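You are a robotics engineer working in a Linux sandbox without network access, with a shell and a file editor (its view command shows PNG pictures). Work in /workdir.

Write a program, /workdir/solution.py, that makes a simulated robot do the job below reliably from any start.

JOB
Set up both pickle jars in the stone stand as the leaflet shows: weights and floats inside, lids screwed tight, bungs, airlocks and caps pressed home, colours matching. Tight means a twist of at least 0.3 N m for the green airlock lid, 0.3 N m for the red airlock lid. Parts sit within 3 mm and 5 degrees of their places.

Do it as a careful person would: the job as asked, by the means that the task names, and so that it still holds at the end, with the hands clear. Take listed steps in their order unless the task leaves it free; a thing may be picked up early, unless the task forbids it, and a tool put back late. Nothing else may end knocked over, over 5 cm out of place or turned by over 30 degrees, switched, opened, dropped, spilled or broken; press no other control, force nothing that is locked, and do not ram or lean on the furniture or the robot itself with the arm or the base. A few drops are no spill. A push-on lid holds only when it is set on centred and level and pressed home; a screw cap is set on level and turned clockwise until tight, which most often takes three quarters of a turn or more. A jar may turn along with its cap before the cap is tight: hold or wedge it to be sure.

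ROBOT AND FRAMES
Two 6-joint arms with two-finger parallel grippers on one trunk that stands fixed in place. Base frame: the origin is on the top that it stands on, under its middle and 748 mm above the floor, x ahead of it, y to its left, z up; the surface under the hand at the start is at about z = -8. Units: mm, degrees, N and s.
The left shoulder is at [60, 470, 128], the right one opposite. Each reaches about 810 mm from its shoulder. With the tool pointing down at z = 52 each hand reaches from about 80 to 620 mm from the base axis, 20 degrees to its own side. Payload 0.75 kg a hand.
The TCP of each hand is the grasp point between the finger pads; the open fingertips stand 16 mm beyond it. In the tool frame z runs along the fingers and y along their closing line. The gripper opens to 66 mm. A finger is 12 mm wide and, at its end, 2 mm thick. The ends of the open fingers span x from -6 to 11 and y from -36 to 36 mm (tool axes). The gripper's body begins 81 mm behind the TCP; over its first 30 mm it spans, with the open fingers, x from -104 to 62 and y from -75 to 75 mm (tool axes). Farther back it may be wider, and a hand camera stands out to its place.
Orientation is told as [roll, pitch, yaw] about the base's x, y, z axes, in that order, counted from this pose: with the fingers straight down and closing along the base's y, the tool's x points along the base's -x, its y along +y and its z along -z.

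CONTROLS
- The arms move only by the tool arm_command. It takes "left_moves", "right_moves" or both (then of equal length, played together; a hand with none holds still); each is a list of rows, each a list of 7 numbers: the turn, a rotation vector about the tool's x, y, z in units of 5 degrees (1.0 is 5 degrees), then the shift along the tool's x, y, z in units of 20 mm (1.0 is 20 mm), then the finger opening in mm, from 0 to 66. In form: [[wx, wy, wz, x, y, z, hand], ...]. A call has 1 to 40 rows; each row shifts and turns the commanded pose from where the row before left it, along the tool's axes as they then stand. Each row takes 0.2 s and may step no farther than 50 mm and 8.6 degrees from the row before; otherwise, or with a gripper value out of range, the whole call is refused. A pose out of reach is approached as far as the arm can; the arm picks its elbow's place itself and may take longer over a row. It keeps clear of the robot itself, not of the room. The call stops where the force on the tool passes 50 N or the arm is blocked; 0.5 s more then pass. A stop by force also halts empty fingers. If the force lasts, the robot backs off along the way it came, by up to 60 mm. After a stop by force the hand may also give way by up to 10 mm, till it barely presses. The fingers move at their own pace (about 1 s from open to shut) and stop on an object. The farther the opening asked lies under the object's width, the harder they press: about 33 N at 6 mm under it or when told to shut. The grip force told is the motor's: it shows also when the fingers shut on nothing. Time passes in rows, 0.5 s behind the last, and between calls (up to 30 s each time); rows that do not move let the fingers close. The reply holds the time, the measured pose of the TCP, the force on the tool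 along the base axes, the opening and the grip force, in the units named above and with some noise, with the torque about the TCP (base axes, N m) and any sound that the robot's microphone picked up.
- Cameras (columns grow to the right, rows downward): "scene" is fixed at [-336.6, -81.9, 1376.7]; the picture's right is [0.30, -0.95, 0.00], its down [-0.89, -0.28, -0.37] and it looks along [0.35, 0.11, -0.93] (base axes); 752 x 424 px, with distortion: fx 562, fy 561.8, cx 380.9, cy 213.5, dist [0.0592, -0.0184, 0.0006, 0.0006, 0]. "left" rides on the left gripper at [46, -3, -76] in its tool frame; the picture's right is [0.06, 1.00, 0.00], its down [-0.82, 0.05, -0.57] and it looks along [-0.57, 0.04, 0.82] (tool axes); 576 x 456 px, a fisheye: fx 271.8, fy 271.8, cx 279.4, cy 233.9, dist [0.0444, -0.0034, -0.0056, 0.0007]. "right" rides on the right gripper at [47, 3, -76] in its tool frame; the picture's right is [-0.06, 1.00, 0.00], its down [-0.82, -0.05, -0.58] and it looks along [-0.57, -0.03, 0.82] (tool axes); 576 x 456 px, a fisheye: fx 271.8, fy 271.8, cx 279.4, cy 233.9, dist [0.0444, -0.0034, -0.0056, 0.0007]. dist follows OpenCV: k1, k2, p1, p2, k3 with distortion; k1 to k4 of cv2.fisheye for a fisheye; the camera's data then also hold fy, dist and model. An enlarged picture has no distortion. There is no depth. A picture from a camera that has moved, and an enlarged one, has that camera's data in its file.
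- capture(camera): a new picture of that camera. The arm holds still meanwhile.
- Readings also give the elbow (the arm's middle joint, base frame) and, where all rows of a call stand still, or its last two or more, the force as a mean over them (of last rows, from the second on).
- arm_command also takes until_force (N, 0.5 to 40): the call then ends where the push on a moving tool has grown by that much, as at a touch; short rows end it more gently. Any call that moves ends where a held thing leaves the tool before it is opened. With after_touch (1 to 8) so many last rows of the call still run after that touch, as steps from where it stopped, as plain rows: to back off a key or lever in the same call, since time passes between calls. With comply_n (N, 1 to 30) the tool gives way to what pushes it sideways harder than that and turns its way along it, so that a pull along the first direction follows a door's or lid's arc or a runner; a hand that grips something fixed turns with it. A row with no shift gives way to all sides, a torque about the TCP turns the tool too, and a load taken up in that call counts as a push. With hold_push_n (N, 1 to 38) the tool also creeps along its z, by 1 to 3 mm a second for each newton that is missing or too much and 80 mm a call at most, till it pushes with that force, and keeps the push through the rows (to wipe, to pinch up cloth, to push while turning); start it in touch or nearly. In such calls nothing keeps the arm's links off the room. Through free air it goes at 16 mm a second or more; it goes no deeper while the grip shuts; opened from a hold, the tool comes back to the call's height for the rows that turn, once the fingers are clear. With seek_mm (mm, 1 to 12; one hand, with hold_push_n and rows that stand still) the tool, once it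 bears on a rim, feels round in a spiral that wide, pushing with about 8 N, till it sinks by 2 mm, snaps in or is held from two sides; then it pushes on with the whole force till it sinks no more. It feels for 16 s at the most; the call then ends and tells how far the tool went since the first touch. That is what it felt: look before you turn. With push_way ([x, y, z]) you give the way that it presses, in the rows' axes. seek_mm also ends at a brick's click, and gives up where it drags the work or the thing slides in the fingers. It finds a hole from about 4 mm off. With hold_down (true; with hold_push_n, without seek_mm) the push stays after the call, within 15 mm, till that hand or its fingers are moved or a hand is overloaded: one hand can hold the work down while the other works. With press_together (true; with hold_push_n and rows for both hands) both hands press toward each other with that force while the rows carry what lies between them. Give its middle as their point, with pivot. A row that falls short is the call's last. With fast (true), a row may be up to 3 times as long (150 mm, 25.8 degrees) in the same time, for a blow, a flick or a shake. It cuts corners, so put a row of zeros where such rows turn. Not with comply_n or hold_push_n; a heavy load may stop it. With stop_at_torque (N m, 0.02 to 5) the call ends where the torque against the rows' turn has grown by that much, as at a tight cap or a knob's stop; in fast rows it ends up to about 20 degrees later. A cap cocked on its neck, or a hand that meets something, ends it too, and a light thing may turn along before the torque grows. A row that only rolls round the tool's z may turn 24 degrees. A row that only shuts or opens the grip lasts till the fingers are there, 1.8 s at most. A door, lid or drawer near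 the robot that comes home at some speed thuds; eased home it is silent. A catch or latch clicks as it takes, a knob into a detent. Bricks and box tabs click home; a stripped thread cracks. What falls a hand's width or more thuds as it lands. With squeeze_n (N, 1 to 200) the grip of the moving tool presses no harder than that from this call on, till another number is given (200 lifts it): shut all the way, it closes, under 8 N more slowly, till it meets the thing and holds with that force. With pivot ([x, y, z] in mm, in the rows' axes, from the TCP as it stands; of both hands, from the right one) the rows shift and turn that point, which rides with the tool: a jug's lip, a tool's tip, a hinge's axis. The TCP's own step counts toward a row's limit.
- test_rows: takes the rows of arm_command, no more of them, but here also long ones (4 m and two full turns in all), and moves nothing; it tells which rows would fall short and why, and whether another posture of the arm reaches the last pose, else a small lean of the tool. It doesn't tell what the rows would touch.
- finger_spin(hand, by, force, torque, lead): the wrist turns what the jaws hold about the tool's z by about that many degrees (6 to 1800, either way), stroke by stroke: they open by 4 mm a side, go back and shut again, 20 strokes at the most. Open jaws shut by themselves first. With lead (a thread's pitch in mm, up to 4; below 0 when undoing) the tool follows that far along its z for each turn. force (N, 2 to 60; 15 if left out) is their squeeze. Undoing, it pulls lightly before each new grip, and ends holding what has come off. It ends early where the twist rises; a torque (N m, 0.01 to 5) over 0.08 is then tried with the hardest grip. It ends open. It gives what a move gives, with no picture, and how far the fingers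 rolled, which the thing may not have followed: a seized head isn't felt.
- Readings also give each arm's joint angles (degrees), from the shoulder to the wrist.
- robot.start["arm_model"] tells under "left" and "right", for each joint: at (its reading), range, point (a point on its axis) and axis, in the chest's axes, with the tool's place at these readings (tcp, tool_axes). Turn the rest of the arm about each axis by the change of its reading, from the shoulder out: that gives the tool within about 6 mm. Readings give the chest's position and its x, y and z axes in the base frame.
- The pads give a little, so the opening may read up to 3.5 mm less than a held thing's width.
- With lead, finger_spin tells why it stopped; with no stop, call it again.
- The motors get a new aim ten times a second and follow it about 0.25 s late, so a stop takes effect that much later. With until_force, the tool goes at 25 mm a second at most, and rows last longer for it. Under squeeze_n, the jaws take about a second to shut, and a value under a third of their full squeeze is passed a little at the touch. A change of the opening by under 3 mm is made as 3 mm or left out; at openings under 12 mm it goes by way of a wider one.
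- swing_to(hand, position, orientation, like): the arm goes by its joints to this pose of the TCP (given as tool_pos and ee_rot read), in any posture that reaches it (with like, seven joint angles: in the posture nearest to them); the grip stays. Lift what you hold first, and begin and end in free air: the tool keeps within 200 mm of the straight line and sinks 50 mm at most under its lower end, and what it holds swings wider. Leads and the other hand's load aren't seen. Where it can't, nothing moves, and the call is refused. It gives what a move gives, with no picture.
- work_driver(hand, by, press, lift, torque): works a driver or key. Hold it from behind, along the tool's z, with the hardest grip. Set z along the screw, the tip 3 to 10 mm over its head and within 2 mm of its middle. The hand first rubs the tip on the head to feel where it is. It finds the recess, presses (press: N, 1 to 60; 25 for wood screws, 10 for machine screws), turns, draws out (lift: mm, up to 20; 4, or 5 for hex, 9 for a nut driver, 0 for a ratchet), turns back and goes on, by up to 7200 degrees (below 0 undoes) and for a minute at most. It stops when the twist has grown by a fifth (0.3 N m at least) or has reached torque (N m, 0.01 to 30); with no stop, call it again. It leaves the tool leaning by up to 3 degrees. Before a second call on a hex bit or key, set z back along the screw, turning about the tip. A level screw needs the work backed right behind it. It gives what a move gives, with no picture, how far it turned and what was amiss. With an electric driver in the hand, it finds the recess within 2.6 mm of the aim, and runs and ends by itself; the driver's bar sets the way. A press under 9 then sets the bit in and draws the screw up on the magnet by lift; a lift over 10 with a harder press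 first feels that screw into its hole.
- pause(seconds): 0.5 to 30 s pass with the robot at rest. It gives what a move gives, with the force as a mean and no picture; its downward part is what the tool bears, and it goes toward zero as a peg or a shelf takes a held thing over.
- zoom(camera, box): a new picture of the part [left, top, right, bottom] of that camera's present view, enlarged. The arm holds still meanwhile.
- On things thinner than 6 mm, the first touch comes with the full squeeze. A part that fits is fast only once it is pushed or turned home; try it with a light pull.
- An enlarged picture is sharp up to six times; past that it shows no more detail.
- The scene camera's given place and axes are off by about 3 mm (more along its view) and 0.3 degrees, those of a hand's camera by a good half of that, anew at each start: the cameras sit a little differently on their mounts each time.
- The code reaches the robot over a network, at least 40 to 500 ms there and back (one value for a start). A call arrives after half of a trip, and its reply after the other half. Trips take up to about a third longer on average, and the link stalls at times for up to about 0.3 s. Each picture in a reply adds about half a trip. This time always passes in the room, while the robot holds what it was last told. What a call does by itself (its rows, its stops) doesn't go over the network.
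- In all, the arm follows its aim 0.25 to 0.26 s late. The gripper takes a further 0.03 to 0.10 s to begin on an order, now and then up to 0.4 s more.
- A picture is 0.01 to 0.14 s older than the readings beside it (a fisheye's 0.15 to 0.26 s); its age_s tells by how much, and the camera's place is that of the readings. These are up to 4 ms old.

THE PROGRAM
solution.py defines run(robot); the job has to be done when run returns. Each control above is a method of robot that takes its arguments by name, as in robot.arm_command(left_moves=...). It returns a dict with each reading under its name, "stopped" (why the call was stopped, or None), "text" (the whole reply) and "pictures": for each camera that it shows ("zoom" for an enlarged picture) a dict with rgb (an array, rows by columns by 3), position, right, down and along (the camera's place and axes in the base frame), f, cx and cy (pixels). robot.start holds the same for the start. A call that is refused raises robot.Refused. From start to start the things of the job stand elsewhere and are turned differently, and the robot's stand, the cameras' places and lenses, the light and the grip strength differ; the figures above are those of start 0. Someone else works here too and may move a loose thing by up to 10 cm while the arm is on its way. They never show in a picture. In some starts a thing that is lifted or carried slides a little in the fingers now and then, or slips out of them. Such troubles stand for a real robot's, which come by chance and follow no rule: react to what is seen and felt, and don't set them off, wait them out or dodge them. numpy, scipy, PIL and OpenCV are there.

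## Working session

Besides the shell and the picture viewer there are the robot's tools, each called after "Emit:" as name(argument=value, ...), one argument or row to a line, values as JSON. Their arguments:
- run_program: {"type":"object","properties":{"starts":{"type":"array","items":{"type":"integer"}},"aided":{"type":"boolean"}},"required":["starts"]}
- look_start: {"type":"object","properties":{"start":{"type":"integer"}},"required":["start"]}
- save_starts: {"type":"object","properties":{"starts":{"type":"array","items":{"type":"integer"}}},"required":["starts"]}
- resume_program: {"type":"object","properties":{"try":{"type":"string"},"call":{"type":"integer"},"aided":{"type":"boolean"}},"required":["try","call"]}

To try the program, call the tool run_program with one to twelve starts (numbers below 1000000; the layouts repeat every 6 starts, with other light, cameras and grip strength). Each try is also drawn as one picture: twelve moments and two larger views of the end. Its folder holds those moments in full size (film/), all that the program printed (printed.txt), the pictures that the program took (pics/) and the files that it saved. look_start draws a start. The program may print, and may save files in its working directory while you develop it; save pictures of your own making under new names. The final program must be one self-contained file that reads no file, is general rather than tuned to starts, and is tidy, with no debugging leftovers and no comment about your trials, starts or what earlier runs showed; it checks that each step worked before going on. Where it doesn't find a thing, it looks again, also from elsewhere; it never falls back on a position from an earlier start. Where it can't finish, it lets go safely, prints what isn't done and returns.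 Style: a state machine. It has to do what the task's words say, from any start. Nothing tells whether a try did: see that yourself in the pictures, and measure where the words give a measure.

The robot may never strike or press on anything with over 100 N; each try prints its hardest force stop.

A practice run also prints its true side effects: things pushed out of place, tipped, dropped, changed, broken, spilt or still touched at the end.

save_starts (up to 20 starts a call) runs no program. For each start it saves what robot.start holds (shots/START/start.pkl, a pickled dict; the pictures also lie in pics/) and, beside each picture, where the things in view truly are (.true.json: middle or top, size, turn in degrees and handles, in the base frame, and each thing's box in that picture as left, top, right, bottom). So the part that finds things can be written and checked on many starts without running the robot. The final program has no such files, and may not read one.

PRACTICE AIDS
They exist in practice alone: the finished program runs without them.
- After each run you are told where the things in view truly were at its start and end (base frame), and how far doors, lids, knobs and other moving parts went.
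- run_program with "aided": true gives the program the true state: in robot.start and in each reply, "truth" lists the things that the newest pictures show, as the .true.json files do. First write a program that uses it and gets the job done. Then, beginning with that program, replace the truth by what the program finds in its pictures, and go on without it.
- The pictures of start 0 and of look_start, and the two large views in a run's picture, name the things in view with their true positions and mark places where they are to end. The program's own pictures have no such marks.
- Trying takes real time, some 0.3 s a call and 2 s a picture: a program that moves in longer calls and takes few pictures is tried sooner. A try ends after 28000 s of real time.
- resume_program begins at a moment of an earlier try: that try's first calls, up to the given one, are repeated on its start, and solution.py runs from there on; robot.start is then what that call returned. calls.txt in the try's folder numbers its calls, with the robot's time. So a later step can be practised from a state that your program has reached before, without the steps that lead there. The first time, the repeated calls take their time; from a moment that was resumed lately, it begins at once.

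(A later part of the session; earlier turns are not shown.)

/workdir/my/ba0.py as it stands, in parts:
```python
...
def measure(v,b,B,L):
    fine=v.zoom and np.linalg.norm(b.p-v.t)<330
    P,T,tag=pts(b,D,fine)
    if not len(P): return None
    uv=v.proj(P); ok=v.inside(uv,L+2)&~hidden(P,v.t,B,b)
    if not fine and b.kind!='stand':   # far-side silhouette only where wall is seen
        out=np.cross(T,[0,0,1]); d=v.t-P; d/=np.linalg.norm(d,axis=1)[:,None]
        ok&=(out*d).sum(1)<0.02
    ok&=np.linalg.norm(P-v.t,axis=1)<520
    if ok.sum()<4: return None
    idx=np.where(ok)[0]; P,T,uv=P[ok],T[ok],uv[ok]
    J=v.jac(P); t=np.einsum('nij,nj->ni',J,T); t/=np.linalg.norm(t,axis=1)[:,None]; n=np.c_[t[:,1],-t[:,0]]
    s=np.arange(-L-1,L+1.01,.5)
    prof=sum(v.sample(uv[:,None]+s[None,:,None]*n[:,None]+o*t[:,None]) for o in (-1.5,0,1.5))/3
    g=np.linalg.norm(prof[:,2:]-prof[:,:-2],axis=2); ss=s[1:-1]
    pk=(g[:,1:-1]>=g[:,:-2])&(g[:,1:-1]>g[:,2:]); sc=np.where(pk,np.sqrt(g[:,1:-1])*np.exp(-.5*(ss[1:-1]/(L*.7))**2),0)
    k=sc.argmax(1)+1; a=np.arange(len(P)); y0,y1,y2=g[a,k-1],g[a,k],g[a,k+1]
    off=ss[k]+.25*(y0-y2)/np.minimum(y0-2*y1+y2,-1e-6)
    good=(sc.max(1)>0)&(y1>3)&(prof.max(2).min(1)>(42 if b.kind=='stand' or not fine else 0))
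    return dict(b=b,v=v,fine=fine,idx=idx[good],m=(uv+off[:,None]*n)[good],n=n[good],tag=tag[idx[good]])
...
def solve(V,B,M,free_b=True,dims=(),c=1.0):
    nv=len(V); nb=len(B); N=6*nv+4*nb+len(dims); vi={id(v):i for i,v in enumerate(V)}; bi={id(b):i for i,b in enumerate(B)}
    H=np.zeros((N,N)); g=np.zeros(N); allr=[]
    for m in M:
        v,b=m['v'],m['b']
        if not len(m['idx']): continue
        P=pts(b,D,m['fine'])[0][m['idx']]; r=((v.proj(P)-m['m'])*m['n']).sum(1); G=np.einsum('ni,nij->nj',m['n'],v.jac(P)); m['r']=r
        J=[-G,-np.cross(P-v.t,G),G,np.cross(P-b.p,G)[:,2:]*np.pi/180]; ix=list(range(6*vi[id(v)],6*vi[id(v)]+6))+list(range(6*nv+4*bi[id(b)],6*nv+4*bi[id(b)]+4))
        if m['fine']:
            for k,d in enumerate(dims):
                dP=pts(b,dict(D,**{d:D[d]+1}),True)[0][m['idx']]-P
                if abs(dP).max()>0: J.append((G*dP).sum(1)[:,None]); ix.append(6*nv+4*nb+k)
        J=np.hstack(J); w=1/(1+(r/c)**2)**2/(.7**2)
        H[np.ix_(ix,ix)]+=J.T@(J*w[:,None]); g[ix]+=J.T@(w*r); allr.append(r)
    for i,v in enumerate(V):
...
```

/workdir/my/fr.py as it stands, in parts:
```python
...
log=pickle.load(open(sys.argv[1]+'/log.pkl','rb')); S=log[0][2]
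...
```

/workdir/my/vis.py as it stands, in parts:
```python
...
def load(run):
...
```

View /workdir/my/m.png

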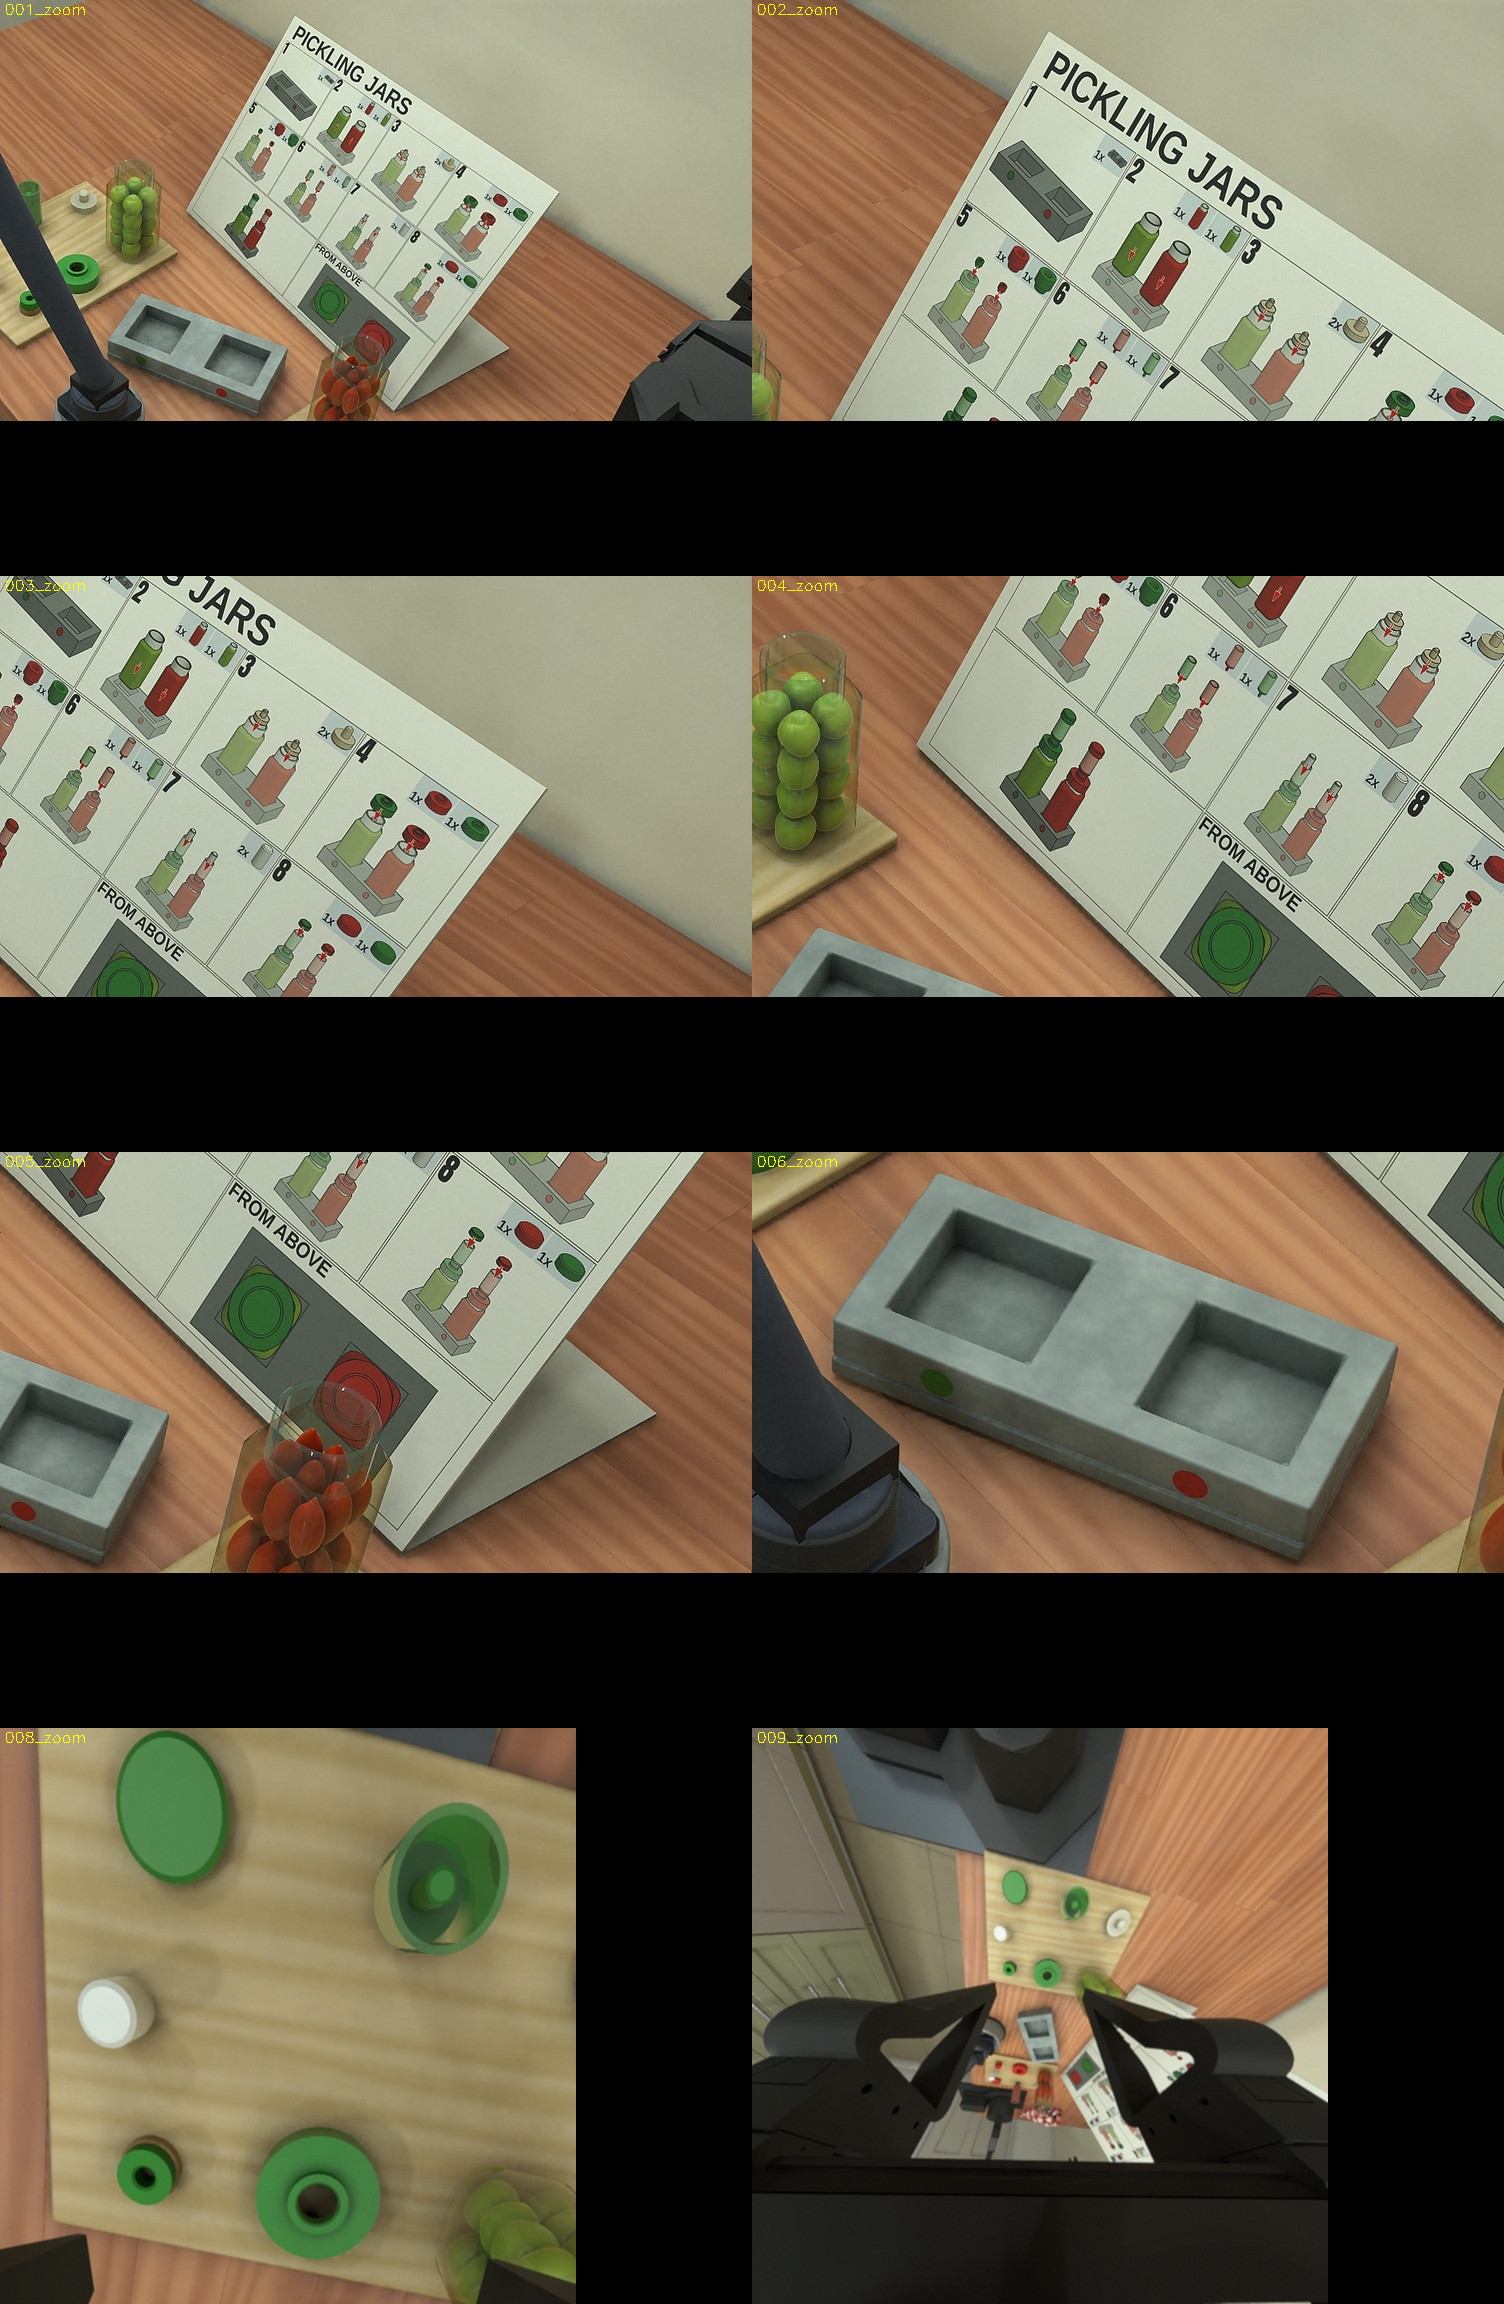

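```bash
cd /workdir && python3 my/fr.py runs/005_start2 | tail -32; df -h /workdir | tail -1; python3 -c "
import pickle
l=pickle.load(open('runs/006_start2/log.pkl','rb'))
for n,kw,r in l[1:]:
    if n!='capture' and n!='zoom' and ('hold_push_n' in kw or 'until_force' in kw): print(n,{k:v for k,v in kw.items() if 'moves' not in k},'\n',r['text'][:300].replace('\n',' | '),'\n', r['stopped'], [k for k in r if not k.startswith(('left_','right_'))])
"
```

```text
r dcmd [ 9.  -3.6  3.9 -2.4  6.7  9. ] lag [ 0.17  1.46 -0.85 -0.53  0.82  0.25] ik-q 0.09
r dcmd [ 9.  -7.7  6.6  2.1 -5.7 -9. ] lag [ 0.29  1.19 -0.48 -0.58  0.91  0.64] ik-q 0.14
r dcmd [ 5.3 -9.   9.  -3.5  4.6  9. ] lag [ 0.86  0.96 -0.71 -0.32  0.62  0.82] ik-q 0.24
r dcmd [-9.   9.  -5.   3.7  0.2 -9. ] lag [ 0.33 -0.58  0.15 -0.35  0.81  0.44] ik-q 0.15
r dcmd [-9.   9.  -6.8  6.3 -6.3  9. ] lag [ 0.49 -0.46  0.04 -0.53  0.99  0.05] ik-q 0.08
r dcmd [ 9.  -0.4  9.  -6.4 -9.   6.2] lag [ 0.07 -0.43 -0.46 -0.3   0.81  0.25] ik-q 0.07
r dcmd [-8.3 -9.   8.9  0.1  6.2 -8.4] lag [ 1.39  1.01 -0.64 -0.35  0.16  1.46] ik-q 0.14
r dcmd [ 9.   9.  -6.6 -0.2 -8.2  9. ] lag [ 0.33 -0.59  0.53 -0.24  1.02  0.5 ] ik-q 0.12
r dcmd [ 5.3 -9.   9.   0.   7.   5.2] lag [-0.21  0.19 -0.57 -0.23  1.07 -0.07] ik-q 0.13
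r dcmd [-5.6  9.  -9.  -0.  -9.  -5.4] lag [ 0.39 -0.43  0.63 -0.25  0.76  0.48] ik-q 0.09
r dcmd [ 3.5 -9.   9.   0.   2.5  3.4] lag [-0.32  0.9  -0.64 -0.28  0.82 -0.24] ik-q 0.12
r dcmd [-8.8  9.  -9.   0.  -1.9 -8.8] lag [ 0.41  0.19  0.03 -0.27  0.41  0.51] ik-q 0.14
r dcmd [ 1.2 -9.   9.  -0.  -0.5  1.2] lag [ 0.08  1.39 -0.66 -0.29  0.61  0.18] ik-q 0.1
r dcmd [-9.   8.5 -9.   0.1  9.  -9. ] lag [ 0.37 -0.14  0.46 -0.41  0.22  0.35] ik-q 0.06
r dcmd [-2.9 -9.   9.   0.   0.5 -2.9] lag [ 0.76  1.17 -0.49 -0.46  0.46  0.84] ik-q 0.06
r dcmd [-9.  -1.   0.6  0.2  0.1 -9. ] lag [ 0.66  0.43 -0.33 -0.51  0.9   0.65] ik-q 0.15
r dcmd [-9.  -9.   7.6  0.1  2.7 -9. ] lag [ 0.51  0.8  -0.79 -0.49  0.66  0.47] ik-q 0.07
r dcmd [ 9.   9.  -9.  -0.2 -0.   9. ] lag [ 0.03 -0.04  0.25 -0.36  0.29  0.07] ik-q 0.07
r dcmd [-6.5 -9.   9.   0.  -0.4 -6.5] lag [ 0.63  1.32 -0.49 -0.42  0.57  0.69] ik-q 0.11
r dcmd [-9.  -9.  -6.   0.4  9.   9. ] lag [ 0.89  1.17  0.03 -0.3   0.29  0.23] ik-q 0.06
K left 1 [15.37 -0.02] corr 0.33 tau range -0.25 0.52
K left 2 [-22.69   0.19] corr -0.51 tau range -1.38 1.28
K left 3 [237.49   0.7 ] corr 0.92 tau range -3.43 3.19
K left 4 [8.32 0.01] corr 0.2 tau range -0.27 0.19
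K left 5 [-54.98   0.43] corr -0.2 tau range -2.27 1.9
K left 6 [ 1.42 -0.  ] corr 0.34 tau range -0.04 0.05
K right 1 [15.7 -0.1] corr 0.5 tau range -0.36 0.46
K right 2 [-14.39   0.34] corr -0.38 tau range -1.04 1.56
K right 3 [242.39   1.29] corr 0.83 tau range -2.82 3.53
K right 4 [13.48  0.09] corr 0.21 tau range -0.46 0.4
K right 5 [52.17 -0.73] corr 0.14 tau range -2.0 2.29
K right 6 [ 0.86 -0.  ] corr 0.2 tau range -0.06 0.07
/dev/vda        252G  2.2G   79G   3% /
arm_command {'until_force': 5} 
 clock: 20.4 | left_tool_pos: [253.5, 69.3, 9.6] | left_ee_rot: [-0.2, 0.1, -89.9] | left_contact_force: [-1.8, 4.3, 2.3] | left_ft_torque: [-0.18, -0.06, 0.05] | left_opening: 0.0 | left_grasp_force: 25.6 | left_joint angles: [64.2, 27.3, 0.0, 94.5, 0.2, 58.4, -25.9] | left_elbow: [143.2, 299.0, 367.0] | right_tool_p 
 stopped in row 14 (left hand): the force on the tool changed by as much as was asked; the commanded pose now lies on the row's line, as far along as the tool got ['stopped', 'text', 'clock', "left joints allow a turn about the tool's z of", 'chest position', 'chest axes', 'stopped in row 14 (left hand)', 'pictures']
arm_command {'hold_push_n': 10} 
 clock: 34.4 | left_tool_pos: [254.7, 66.9, 9.5] | left_ee_rot: [0.1, -0.7, -89.9] | left_contact_force: [-0.1, -0.3, 12.1] | left_mean force: [-0.58, 1.05, 9.54] | left_ft_torque: [0.06, -0.01, 0.05] | left_opening: 0.0 | left_grasp_force: 26.2 | left_joint angles: [64.2, 27.3, 0.0, 94.5, 0.2, 57.6, -25.9] | left_elb 
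 None ['stopped', 'text', 'clock', "left joints allow a turn about the tool's z of", 'chest position', 'chest axes', 'pictures']
arm_command {'hold_push_n': 30, 'hold_down': True} 
 clock: 39.1 | left_tool_pos: [254.5, 66.9, 9.6] | left_ee_rot: [0.3, -1.0, -89.9] | left_contact_force: [-5.3, 8.8, 32.8] | left_mean force: [-4.48, 8.7, 30.58] | left_still pressing with: 30 | left_ft_torque: [0.81, 0.23, 0.02] | left_opening: 0.0 | left_grasp_force: 26.1 | left_joint angles: [64.2, 27.0, 0.0, 94.9, 
 None ['stopped', 'text', 'clock', "left joints allow a turn about the tool's z of", 'chest position', 'chest axes', 'pictures']
arm_command {'hold_push_n': 30} 
 clock: 46.5 | left_tool_pos: [253.1, 69.1, 9.7] | left_ee_rot: [0.1, -0.7, -89.9] | left_contact_force: [-6.4, 13.0, 33.1] | left_mean force: [-6.35, 13.04, 29.19] | left_ft_torque: [0.82, 0.33, 0.04] | left_opening: 0.0 | left_grasp_force: 26.2 | left_joint angles: [64.2, 26.9, 0.0, 95.2, 0.2, 57.3, -25.8] | left_el 
 None ['stopped', 'text', 'clock', "left joints allow a turn about the tool's z of", 'chest position', 'chest axes', 'pictures']
arm_command {'hold_push_n': 15, 'seek_mm': 4} 
 clock: 61.0 | left_tool_pos: [244.7, 73.5, 10.2] | left_ee_rot: [0.9, -2.0, -90.0] | left_contact_force: [6.3, -14.0, 9.6] | left_mean force: [0.19, 0.02, 10.79] | left_ft_torque: [0.14, -0.02, -0.01] | left_opening: 0.0 | left_grasp_force: 26.3 | left_joint angles: [65.0, 24.8, 0.0, 98.7, 0.0, 54.4, -25.1] | left_el 
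 None ['stopped', 'text', 'clock', "left joints allow a turn about the tool's z of", 'the left tool went since the first touch', 'chest position', 'chest axes', 'pictures']
```

```bash
cd /workdir && cat > my/t.py <<'E'
import json,glob,numpy as np
for s in range(6):
    T={}
    for f in glob.glob(f'shots/{s}/pics/*.true.json')+glob.glob(f'shots/{s+6}/pics/*.true.json'):
        d=json.load(open(f)); d=d if isinstance(d,list) else d.get('things',d)
        for t in d: T[(t['name'],t['centre'][1]>0 if 'stand' not in t['name'] and 'leaf' not in t['name'] else 0)]=t
    st=T[('jar stand',0)]; c=np.array(st['centre'][:2]); a=np.radians(st['yaw']); u=np.array([np.cos(a),np.sin(a)])
    print(s,'stand',c,st['yaw'],'pockets',(c-52*u).round(),(c+52*u).round(),'leaf',T[('pickling leaflet',0)]['centre'][:2],T[('pickling leaflet',0)]['yaw'])
    for side,col in((True,'green'),(False,'red')):
        pk=c+52*u*(-1 if side else 1); out=[]
        for n in (col+' airlock lid',col+' bung','airlock float','pickle weight',col+(' tomato jar' if side else ' pepper jar')):
            if (n,side) in T:
                p=np.array(T[(n,side)]['centre'][:2]); out.append(f"{n.split()[-1]} {p.astype(int)} dT {np.linalg.norm(p-pk):.0f} dP {np.linalg.norm(p):.0f}"+(f" yaw {T[(n,side)]['yaw']}" if 'jar' in n else ''))
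        print('   ',' | '.join(out))
E
python3 my/t.py; ls runs/006_start8/film runs/006_start2/film
```

```text
0 stand [149.   8.] -71.0 pockets [132.  57.] [166. -41.] leaf [452.0, 32.0] -86.0
    lid [159 216] dT 161 dP 268 | bung [ 80 203] dT 155 dP 218 | float [ 59 264] dT 219 dP 271 | weight [248 335] dT 301 dP 417 | jar [254 225] dT 207 dP 339 yaw -84.0
    lid [ 173 -181] dT 140 dP 250 | bung [  93 -170] dT 148 dP 194 | float [  74 -232] dT 212 dP 244 | weight [ 264 -298] dT 275 dP 398 | jar [ 267 -188] dT 178 dP 327 yaw -94.0
1 stand [158.  -9.] -68.0 pockets [139.  39.] [177. -57.] leaf [430.0, -45.0] -84.0
    lid [122 175] dT 137 dP 213 | bung [ 42 166] dT 159 dP 171 | float [ 24 228] dT 221 dP 229 | weight [215 291] dT 263 dP 362 | jar [217 181] dT 162 dP 283 yaw -87.0
    lid [ 186 -199] dT 142 dP 272 | bung [ 106 -199] dT 159 dP 225 | float [  95 -263] dT 222 dP 280 | weight [ 293 -302] dT 271 dP 421 | jar [ 281 -193] dT 171 dP 341 yaw -86.0
2 stand [164.  13.] -69.0 pockets [145.  62.] [183. -36.] leaf [412.0, 0.0] -99.0
    lid [141 211] dT 150 dP 254 | bung [ 61 207] dT 168 dP 216 | float [ 47 270] dT 230 dP 274 | weight [242 320] dT 276 dP 401 | jar [236 210] dT 174 dP 316 yaw -91.0
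    lid [ 117 -160] dT 141 dP 198 | bung [  37 -149] dT 185 dP 154 | float [  17 -211] dT 241 dP 212 | weight [ 208 -278] dT 244 dP 347 | jar [ 211 -168] dT 135 dP 270 yaw -94.0
3 stand [223. -15.] -93.0 pockets [226.  37.] [220. -67.] leaf [438.0, -36.0] -101.0
    lid [168 210] dT 182 dP 269 | bung [ 88 199] dT 213 dP 218 | float [ 69 261] dT 273 dP 270 | weight [259 327] dT 292 dP 417 | jar [262 217] dT 184 dP 340 yaw -86.0
    lid [ 120 -193] dT 161 dP 227 | bung [  40 -191] dT 219 dP 195 | float [  28 -255] dT 269 dP 257 | weight [ 224 -299] dT 232 dP 374 | jar [ 215 -189] dT 122 dP 286 yaw -88.0
4 stand [168. -22.] -82.0 pockets [161.  29.] [175. -73.] leaf [381.0, -1.0] -91.0
    lid [ 99 170] dT 153 dP 197 | bung [ 20 158] dT 191 dP 159 | float [  0 220] dT 249 dP 220 | weight [190 288] dT 260 dP 345 | jar [194 178] dT 152 dP 263 yaw -85.0
    lid [  97 -199] dT 148 dP 221 | bung [  17 -191] dT 197 dP 192 | float [   0 -254] dT 252 dP 254 | weight [ 193 -312] dT 239 dP 367 | jar [ 191 -202] dT 129 dP 278 yaw -92.0
5 stand [130.  -1.] -101.0 pockets [140.  50.] [120. -52.] leaf [432.0, -45.0] -94.0
    lid [133 188] dT 138 dP 230 | bung [ 53 182] dT 158 dP 190 | float [ 37 245] dT 220 dP 248 | weight [231 300] dT 266 dP 379 | jar [228 190] dT 165 dP 297 yaw -89.0
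    lid [ 116 -175] dT 123 dP 210 | bung [  38 -157] dT 133 dP 162 | float [  13 -216] dT 196 dP 216 | weight [ 197 -300] dT 260 dP 359 | jar [ 210 -191] dT 166 dP 284 yaw -100.0
runs/006_start2/film:
00_0s.png
01_6s.png
02_12s.png
03_12s.png
04_20s.png
05_26s.png
06_32s.png
07_39s.png
08_47s.png
09_47s.png
10_61s.png
11_65s.png

runs/006_start8/film:
00_0s.png
01_5s.png
02_12s.png
03_25s.png
04_31s.png
05_37s.png
06_44s.png
07_50s.png
08_55s.png
09_79s.png
10_85s.png
11_85s.png
```

```bash
cd /workdir && cat > my/t.py <<'E'
import sys; sys.path.insert(0,'my')
import cv2,numpy as np
P='runs/005_start2/pics/'
ims=[]
for f in ('094_zoom','097_zoom','190_zoom','189_zoom','192_zoom','054_zoom','057_zoom'):
    im=cv2.imread(P+f+'.png')
    if im is None: continue
    g=cv2.GaussianBlur(im.astype(np.float32),(0,0),1); m=np.sqrt((cv2.Sobel(g,-1,1,0,scale=1/8)**2+cv2.Sobel(g,-1,0,1,scale=1/8)**2).sum(2))
    e=(255*m/(m+3)).astype(np.uint8)
    ims.append(np.vstack([cv2.resize(im,(576,576)),cv2.resize(np.dstack([e]*3),(576,576))]))
cv2.imwrite('my/m.png',np.hstack([ims[0],ims[1],ims[2],ims[3]]))
E
python3 my/t.py
```

```text
[ WARN:0@0.055] global loadsave.cpp:275 findDecoder imread_('runs/005_start2/pics/190_zoom.png'): can't open/read file: check file path/integrity
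```

View /workdir/my/m.png

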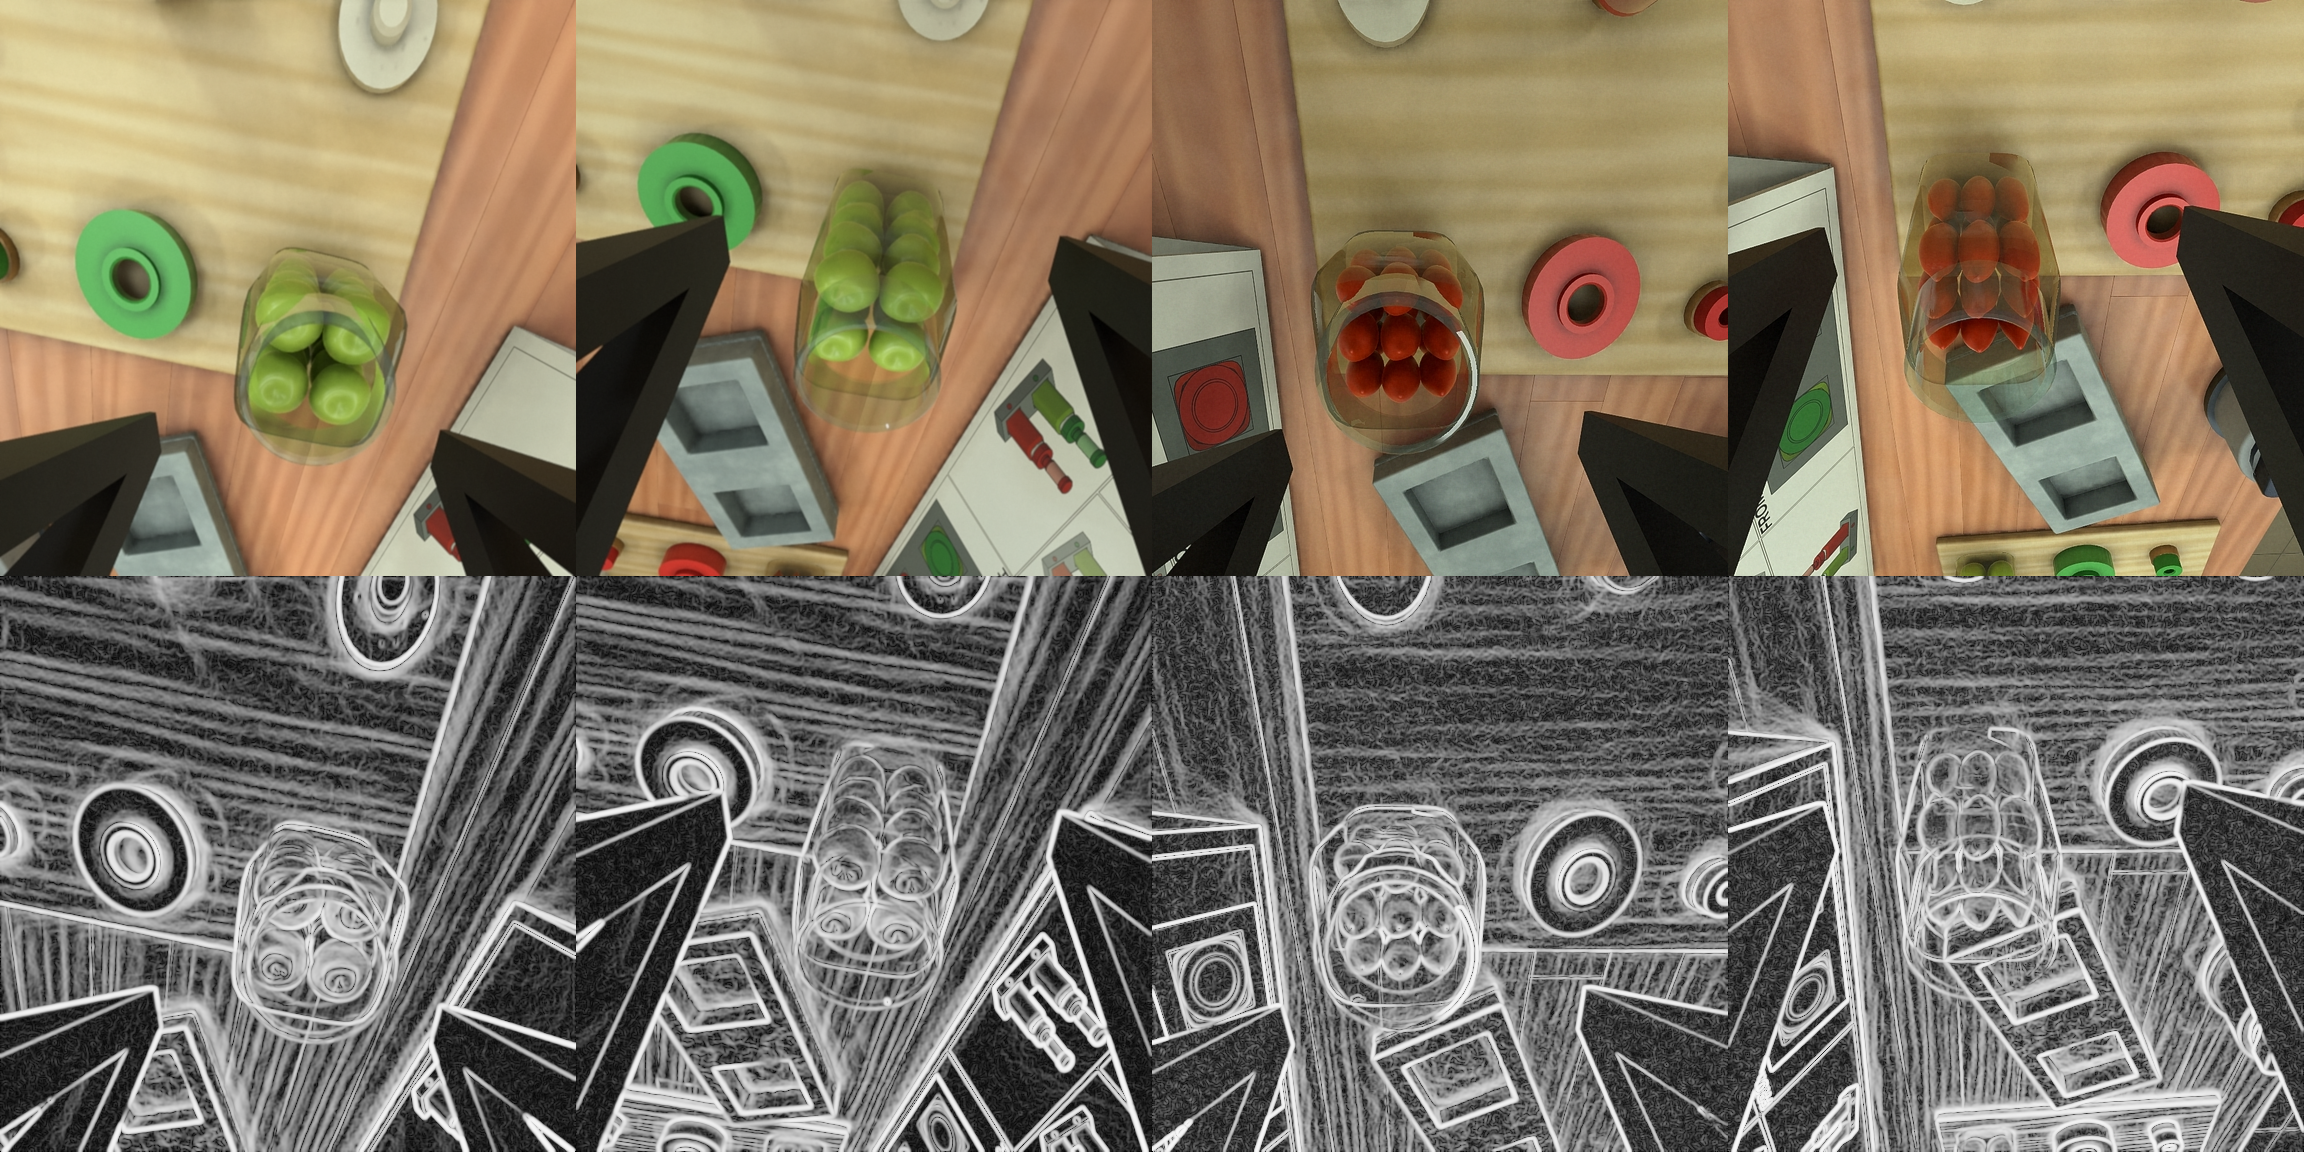

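```bash
mkdir -p /workdir/src && cd /workdir && rm -f my/ba.pkl && cat > src/a_head.py <<'E'
"""Sets up two pickle jars in the stone stand, as the leaflet shows.

The arms' readings are off by millimetres and degrees, so all aiming is done with the hand
cameras. The known edges of every part are fitted to each picture, and one Kalman filter
turns these fits into the places of the parts and the errors of both arms. A state machine
then takes each part through find, pick, carry, fit and check, in the leaflet's order.

Units are mm, degrees (radians inside the filter), N and s. Poses are 4 x 4 matrices.
"""
import functools
import itertools

import cv2
import numpy as np
from scipy.spatial import ConvexHull
from scipy.spatial.transform import Rotation, Slerp

DEG = np.pi / 180


# ---------------------------------------------------------------------------- poses

def frame(position=(0, 0, 0), turn=(0, 0, 0)):
    """The pose with this position and rotation vector."""
    pose = np.eye(4)
    pose[:3, :3] = cv2.Rodrigues(np.asarray(turn, float))[0]
    pose[:3, 3] = position
    return pose


def nudge(twist):
    """The pose for a shift (first three numbers) and a turn (last three)."""
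    return frame(twist[:3], twist[3:])


def inverse(pose):
    out = np.eye(4)
    out[:3, :3] = pose[:3, :3].T
    out[:3, 3] = -pose[:3, 3] @ pose[:3, :3]
    return out


def between(a, b):
    """The twist, in a's axes, that nudges pose a to pose b."""
    step = inverse(a) @ b
    return np.r_[step[:3, 3], Rotation.from_matrix(step[:3, :3]).as_rotvec()]


def carry(pose, points):
    return np.asarray(points, float) @ pose[:3, :3].T + pose[:3, 3]


def upright(position, yaw=0.0):
    return frame(position, (0, 0, yaw * DEG))


DOWN = frame(turn=(0, np.pi, 0))


def pointing_down(position, yaw):
    return upright(position, yaw) @ DOWN


def yaw_of(pose):
    return np.arctan2(-pose[0, 1], pose[1, 1]) / DEG


def tilt_of(pose):
    return np.arccos(min(abs(pose[2, 2]), 1)) / DEG


def lifted(pose, height):
    return frame((0, 0, height)) @ pose


def wrap(angle, period=360):
    return (angle + period / 2) % period - period / 2


def unit(vectors):
    return vectors / (np.linalg.norm(vectors, axis=-1, keepdims=True) + 1e-12)


def slopes(pose_of, x, indices):
    """How pose_of(x) moves, as a twist in its own axes, with each of these entries of x."""
    back = inverse(pose_of(x))
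    out = np.zeros((6, len(x)))
    for i in indices:
        moved = x.copy()
        moved[i] += 1e-5
        step = back @ pose_of(moved)
        out[:, i] = np.r_[step[:3, 3], step[2, 1], step[0, 2], step[1, 0]] / 1e-5
    return out


E
cat > src/b_vision.py <<'E'
# ---------------------------------------------------------------------------- pictures

class View:
    """One picture of a hand camera, with its lens and the arm's joint angles."""

    def __init__(self, picture, arm, joints):
        self.arm, self.joints = arm, joints
        self.focal = np.array([picture['f'], picture.get('fy', picture['f'])])
        self.centre = np.array([picture['cx'], picture['cy']])
        self.fisheye = picture['dist'] if picture.get('model') == 'fisheye' else None
        self.size = np.array(picture['rgb'].shape[1::-1])
        self.rgb = cv2.GaussianBlur(picture['rgb'].astype(np.float32), (0, 0), 0.8)
        self._tensors = {}

    def project(self, points):
        """Pixels of points given in the camera's frame."""
        across, depth = points[..., :2], points[..., 2:]
        if self.fisheye is None:
            return across / np.maximum(depth, 1e-3) * self.focal + self.centre
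        radius = np.linalg.norm(across, axis=-1, keepdims=True) + 1e-9
        angle = np.minimum(np.arctan2(radius, depth), 1.3)
        bent = angle * np.polyval([*self.fisheye[::-1], 1], angle ** 2)
        return across * bent / radius * self.focal + self.centre

    def flow(self, pose, points):
        """Pixel motion (n x 2 x 6) of a thing's points for a twist of the thing."""
        here = self.project(carry(pose, points))
        shift = np.stack([self.project(carry(pose, points + 0.01 * axis)) - here
                          for axis in np.eye(3)], -1) / 0.01
        return np.concatenate([shift, np.cross(points[:, None], shift)], -1)

    def shows(self, pixels, margin=4):
        inside = np.all((pixels > margin) & (pixels < self.size - 1 - margin), axis=-1)
        if self.fisheye is not None:
            inside &= np.linalg.norm(pixels - self.centre, axis=-1) < 1.03 * self.focal[0]
        return inside

    def sample(self, pixels):
        """Colours at a two-dimensional array of pixels."""
        return cv2.remap(self.rgb, pixels.astype(np.float32), None, cv2.INTER_CUBIC,
                         borderMode=cv2.BORDER_REPLICATE)

    def nearest(self, image, pixels):
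        index = np.clip(np.rint(pixels), 0, self.size - 1).astype(np.int32)
        return image[index[..., 1], index[..., 0]]

    def edgeness(self, pixels, normals, faint, blur=1):
        """From 0 to 1: how clearly an edge with this normal runs through each pixel."""
        if blur not in self._tensors:
            image = cv2.GaussianBlur(self.rgb, (0, 0), 0.7 * blur)
            gx, gy = (cv2.Sobel(image, -1, *order, scale=blur ** 0.5 / 8)
                      for order in ((1, 0), (0, 1)))
            self._tensors[blur] = np.dstack([(a * b).sum(2)
                                             for a, b in ((gx, gx), (gx, gy), (gy, gy))])
        xx, xy, yy = np.moveaxis(self.nearest(self._tensors[blur], pixels), -1, 0)
        nx, ny = np.moveaxis(normals.astype(np.float32), -1, 0)
        across = xx * nx * nx + 2 * xy * nx * ny + yy * ny * ny
        excess = np.maximum(np.sqrt(abs(across)) - 2 * np.sqrt(abs(xx + yy - across)), 0)
        return excess / (excess + faint)

    def edge_offsets(self, pixels, normals, reach, faint):
        """Distance along each normal to the likeliest edge, and that edge's weight."""
        steps = np.arange(-reach - 1, reach + 1.01, 0.5)
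        line = pixels[:, None] + steps[:, None] * normals[:, None]
        side = (normals[:, ::-1] * (1, -1))[:, None]
        profile = sum(self.sample(line + k * side) for k in (-2, 0, 2)) / 3
        slope = np.linalg.norm(profile[:, 2:] - profile[:, :-2], axis=2)
        before, here, after = slope[:, :-2], slope[:, 1:-1], slope[:, 2:]
        merit = np.sqrt(here) * np.exp(-(steps[2:-2] / reach) ** 2)
        merit[(here < before) | (here <= after)] = 0
        best = np.arange(len(pixels)), merit.argmax(1)
        bend = np.minimum(before[best] - 2 * here[best] + after[best], -1e-6)
        offsets = steps[2:-2][best[1]] + np.clip((before - after)[best] / bend / 4, -0.5, 0.5)
        clarity = self.edgeness(pixels + offsets[:, None] * normals, normals, faint)
        return offsets, clarity * (merit[best] > 0)


def tint(rgb):
    """Logarithms of red and of blue over green."""
    logs = np.log(np.maximum(rgb, 0) + 8)
    return logs[..., 0] - logs[..., 1], logs[..., 2] - logs[..., 1]


def has_colour(rgb, colour):
    red, blue = tint(rgb)
    if colour == 'green':
        return (red < -0.25) & (blue < -0.15)
    if colour == 'red':
        return (red > 0.5) & (blue > -0.33 * red)
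    if colour == 'tomato':
        return (red < -0.05) & (blue < -0.6)
    if colour == 'pepper':
        return red > 0.75
    return (abs(red) < 0.25) & (blue > -0.36) & (rgb[..., 1] > 60)


# ---------------------------------------------------------------------------- shapes

def circle(radius, count=96):
    angles = np.arange(count) * 2 * np.pi / count
    return radius * np.c_[np.cos(angles), np.sin(angles)]


def rounded_square(half, corner):
    arc = circle(corner, 40)
    return arc + (half - corner) * np.sign(arc + 1e-6 * arc[:, ::-1] * (-1, 1))


def loop(outline, height):
    points = np.c_[outline, np.full(len(outline), height)]
    return np.vstack([points, points[:1]])


def rectangle(middle, half_x, half_y, height):
    """Four lines that stop short of the corners."""
    corners = loop(np.array([(1, 1), (-1, 1), (-1, -1), (1, -1)]) * (half_x, half_y)
                   + (middle, 0), height)
    return [np.array([a + 4 * unit(b - a), b - 4 * unit(b - a)])
            for a, b in zip(corners, corners[1:])]


class Shape:
    """What a thing looks like, about the middle of its foot.

    lines: sharp edges; walls: (outline, low, high), seen by their silhouettes;
    tubes: (inner radius, outer radius, low, high) and hull: what hides other things;
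    face: points that show its colour; faint: the contrast to expect of its edges.
    """

    def __init__(self, lines, walls=(), tubes=(), hull=None, face=(), faint=3.0, clear=False):
        self.lines, self.walls, self.tubes = lines, walls, tubes
        self.planes = None if hull is None else ConvexHull(hull).equations
        self.face, self.faint, self.clear = np.array(face, float), faint, clear
        corners = np.vstack(lines)
        self.height = corners[:, 2].max()
        self.radius = np.linalg.norm(corners[:, :2], axis=1).max()

    def edges(self, eye, spacing):
        """Points on the edges as seen from eye, their directions and their lines' numbers."""
        lines = list(self.lines)
        for outline, low, high in self.walls:
            rays = outline - eye[:2]
            if np.linalg.norm(eye[:2]) > 1.1 * np.linalg.norm(outline, axis=1).max():
                bearing = (rays @ (eye[1], -eye[0])) / (rays @ -eye[:2])
                lines += [np.array([(*outline[k], low + 1), (*outline[k], high - 1)])
                          for k in (bearing.argmin(), bearing.argmax())]
        points, ways, numbers = [], [], []
        for number, line in enumerate(lines):
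            along = np.r_[0, np.linalg.norm(np.diff(line, axis=0), axis=1).cumsum()]
            count = int(np.clip(along[-1] / spacing, 2, 64))
            marks = (np.arange(count) + 0.5) / count * along[-1]
            behind, ahead = (np.stack([np.interp(marks + d, along, c) for c in line.T], 1)
                             for d in (-0.3, 0.3))
            points.append((behind + ahead) / 2)
            ways.append(unit(ahead - behind))
            numbers += [number] * count
        return np.vstack(points), np.vstack(ways), np.array(numbers)

    def hides(self, points, eye, margin):
        """Whether the thing, grown by margin, lies between eye and each point."""
        rays = eye - points
        hidden = np.zeros(len(points), bool)
        for inner, outer, low, high in self.tubes:
            ends = (np.array([[low - margin], [high + margin]]) - points[:, 2]) / (rays[:, 2] + 1e-9)
            first, last = np.clip(np.sort(ends, axis=0), 0, 1)
            closest = -(points * rays)[:, :2].sum(1) / ((rays[:, :2] ** 2).sum(1) + 1e-9)
            near, a, b = (np.linalg.norm((points + t[:, None] * rays)[:, :2], axis=1)
                          for t in (np.clip(closest, first, last), first, last))
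            hidden |= (last > first) & (near < outer + margin) & (np.maximum(a, b) > inner - margin)
        if self.planes is not None:
            outside = points @ self.planes[:, :3].T + self.planes[:, 3] - margin
            rate = rays @ self.planes[:, :3].T + 1e-9
            first = np.where(rate < 0, -outside / rate, 0).max(1)
            hidden |= np.where(rate > 0, -outside / rate, 1).min(1) > np.maximum(first, 0)
        return hidden


def turned_shape(rings, tubes, face, **looks):
    """A round thing: rings are (radius, height), and so is the face."""
    return Shape([loop(circle(r), z) for r, z in rings],
                 [(circle(outer), low, high) for _, outer, low, high in tubes if high - low > 6],
                 tubes, face=loop(circle(face[0], 12), face[1])[:-1], **looks)


POCKET_PITCH, POCKET_FLOOR, STAND_HEIGHT, BOARD = 52, 10, 34, 10
JAR_BODY = rounded_square(29, 11)

SHAPES = {
    'stand': Shape(
        rectangle(0, 97.7, 45.5, STAND_HEIGHT) + rectangle(POCKET_PITCH, 30.8, 30.8, STAND_HEIGHT)
        + rectangle(-POCKET_PITCH, 30.8, 30.8, STAND_HEIGHT),
        hull=list(itertools.product((-97, 97), (-45, 45), (0, STAND_HEIGHT))),
        face=[(x, y, STAND_HEIGHT) for x in (-90, -45, 0, 45, 90) for y in (-38, 38)]),
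    'jar': Shape(
        [loop(circle(24.7), 132), loop(circle(22), 132), loop(JAR_BODY, 105)],
        [(JAR_BODY, 25, 105)], [(0, 31, 0, 104)],
        face=[(x, y, z) for x in (-11, 11) for y in (-11, 11) for z in (40, 65, 90)],
        faint=1.2, clear=True),
    'weight': turned_shape([(19, 11.3), (5, 26)], [(0, 19, 0, 11.3), (0, 6.5, 11.3, 24.5)],
                           (13, 11.3), faint=2.0),
    'lid': turned_shape([(29, 18), (29, 0), (14, 22), (9.4, 22)],
                        [(9.4, 29, 0, 18), (9.4, 14, 18, 22)], (22, 18)),
    'bung': turned_shape([(12.5, 19), (4.75, 17.9)], [(4.75, 12.5, 9, 19)], (9, 19)),
    'airlock': turned_shape([(16.5, 73), (14.1, 73)], [(14.1, 16.5, 20, 73)], (15.3, 73),
                            faint=2.0, clear=True),
    'float': turned_shape([(9, 34), (11, 32), (11, 0)], [(0, 11, 0, 32)], (5, 34), faint=2.0),
    'cap': turned_shape([(17.5, 12), (19.5, 10), (19.5, 0)], [(0, 19.5, 0, 10)], (11, 12)),
}

# One finger in the tool's axes; y counts outward from the plane of its tip.
FINGER_EDGES = [[(9, 0, 16), (-1, 0, 16)]]
FINGER_HULL = [(9, 0, 17), (-1, 0, 17), (9, 2, 17), (-1, 2, 17), (-23.5, 6.4, -53.5),
               (18, 4, -30), (20.5, 15.9, -30), (22, 45, -55), (-24, 45, -55)]


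def finger_shape(side):
    mirror = np.array([1, side, 1.0])
    return Shape([np.array(line) * mirror for line in FINGER_EDGES],
                 hull=np.array(FINGER_HULL) * mirror)


FINGERS = {side: finger_shape(side) for side in (-1, 1)}
POST = turned_shape([(50, 80)], [(0, 50, -10, 80), (0, 32, 80, 900)], (40, 80))


# ---------------------------------------------------------------------------- fitting

class Fit:
    """Fits the edges of a shape to a picture.

    pose is where the shape is expected in the camera's frame, spread the covariance of a
    twist from there, and screens are the (shape, pose) of whatever may hide it.
    """

    def __init__(self, view, shape, pose, spread, screens):
        self.view, self.shape, self.expected, self.screens = view, shape, pose, screens
        self.spread = spread + np.diag([0.1 ** 2] * 3 + [(0.15 * DEG) ** 2] * 3)
        self.twist, self.support = np.zeros(6), 0.0
        self.pixel = np.linalg.norm(pose[:3, 3]) / view.focal[0]
        self.choose_points()

    @property
    def pose(self):
        return self.expected @ nudge(self.twist)

    def in_sight(self, points):
        seen = carry(self.pose, points)
        visible = self.view.shows(self.view.project(seen))
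        for shape, pose in self.screens:
            back = inverse(pose)
            visible &= ~shape.hides(carry(back, seen), back[:3, 3], 0.5 + 2 * self.pixel)
        return visible

    def choose_points(self):
        eye = inverse(self.pose)[:3, 3]
        points, ways, numbers = self.shape.edges(eye, 4 * self.pixel)
        open_to_eye = self.shape.clear | ~self.shape.hides(points, eye, -0.3)
        keep = open_to_eye & self.in_sight(points)
        self.points, self.ways, self.numbers = points[keep], ways[keep], numbers[keep]
        self.share = keep.sum() / max(open_to_eye.sum(), 1) if keep.sum() >= 12 else 0.0

    def linearise(self):
        self.pixels = self.view.project(carry(self.pose, self.points))
        self.flow = self.view.flow(self.pose, self.points)
        self.normals = unit(np.einsum('nij,nj->ni', self.flow[..., :3], self.ways))[:, ::-1] * (1, -1)
        self.gain = np.einsum('ni,nij->nj', self.normals, self.flow)

    def scan(self):
        """Tries a grid of twists, coarse to fine, along the ways that change the picture most."""
        self.linearise()
        root = np.linalg.cholesky(self.spread)
        power, ways = np.linalg.eigh(root.T @ self.gain.T @ self.gain @ root / len(self.points))
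        sigma = np.sqrt(np.maximum(power, 1e-9))
        reach, middles = 3.5 * sigma, [np.zeros(6)]
        thin = slice(None, None, len(self.points) // 120 + 1)
        flow = (self.flow[thin] @ root @ ways / sigma).astype(np.float32)
        while reach.max() > 1.5:
            step = 1.0
            while np.prod(2 * np.floor(reach / step) + 1) * len(middles) > 12000:
                step *= 1.25
            axes = [np.arange(-n, n + 1) * step for n in np.floor(reach / step)]
            grid = np.stack(np.meshgrid(*axes), -1).reshape(-1, 6)
            grid = np.vstack([grid + middle for middle in middles])
            pixels = self.pixels[thin] + np.einsum('nij,gj->gni', flow, grid.astype(np.float32))
            score = self.view.edgeness(pixels, self.normals[thin], self.shape.faint,
                                       int(np.ceil(step / 1.6))).mean(1)
            score -= 0.004 * ((grid / sigma) ** 2).sum(1)
            middles = grid[np.argsort(-score)[:1 if step == 1 else 12]]
            reach = np.minimum(reach, step)
        self.twist = root @ ways @ (middles[0] / sigma)

    def refine(self, reach):
        """Moves the edges onto the picture's; each line may lie a little off as a whole."""
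        self.linearise()
        offsets, weights = self.view.edge_offsets(self.pixels, self.normals, reach, self.shape.faint)
        design = np.c_[self.gain, self.numbers[:, None] == np.unique(self.numbers)]
        wanted = offsets + self.gain @ self.twist
        stiffness = np.eye(design.shape[1]) / (0.25 ** 2 + (0.12 / self.pixel) ** 2)
        stiffness[:6, :6] = np.linalg.inv(self.spread)
        left = offsets
        for _ in range(4):
            agreement = weights / (1 + (left / (0.4 * reach)) ** 2) ** 2
            weighted = design.T * agreement / 0.6 ** 2
            normal = weighted @ design + stiffness
            solution = np.linalg.solve(normal, weighted @ wanted)
            left = wanted - design @ solution
        self.twist, self.remaining = solution[:6], np.linalg.inv(normal)[:6, :6]
        self.support = np.mean(np.minimum(2 * weights, 1) * (abs(left) < 0.9))
        self.surprise = np.sqrt(self.twist @ stiffness[:6, :6] @ self.twist)

    def run(self):
        """Returns the fit itself, or None where too little of the shape is in sight."""
        for stage in (self.scan, *(functools.partial(self.refine, r) for r in (3.5, 2.5, 2))):
            if self.share < 0.2:
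                return None
            stage()
            self.choose_points()
        return self

    def colour_share(self, colour):
        face = self.shape.face[self.in_sight(self.shape.face)]
        colours = self.view.nearest(self.view.rgb, self.view.project(carry(self.pose, face)))
        return has_colour(colours, colour).mean() if len(face) else 1.0


E
```

```text
(no output)
```

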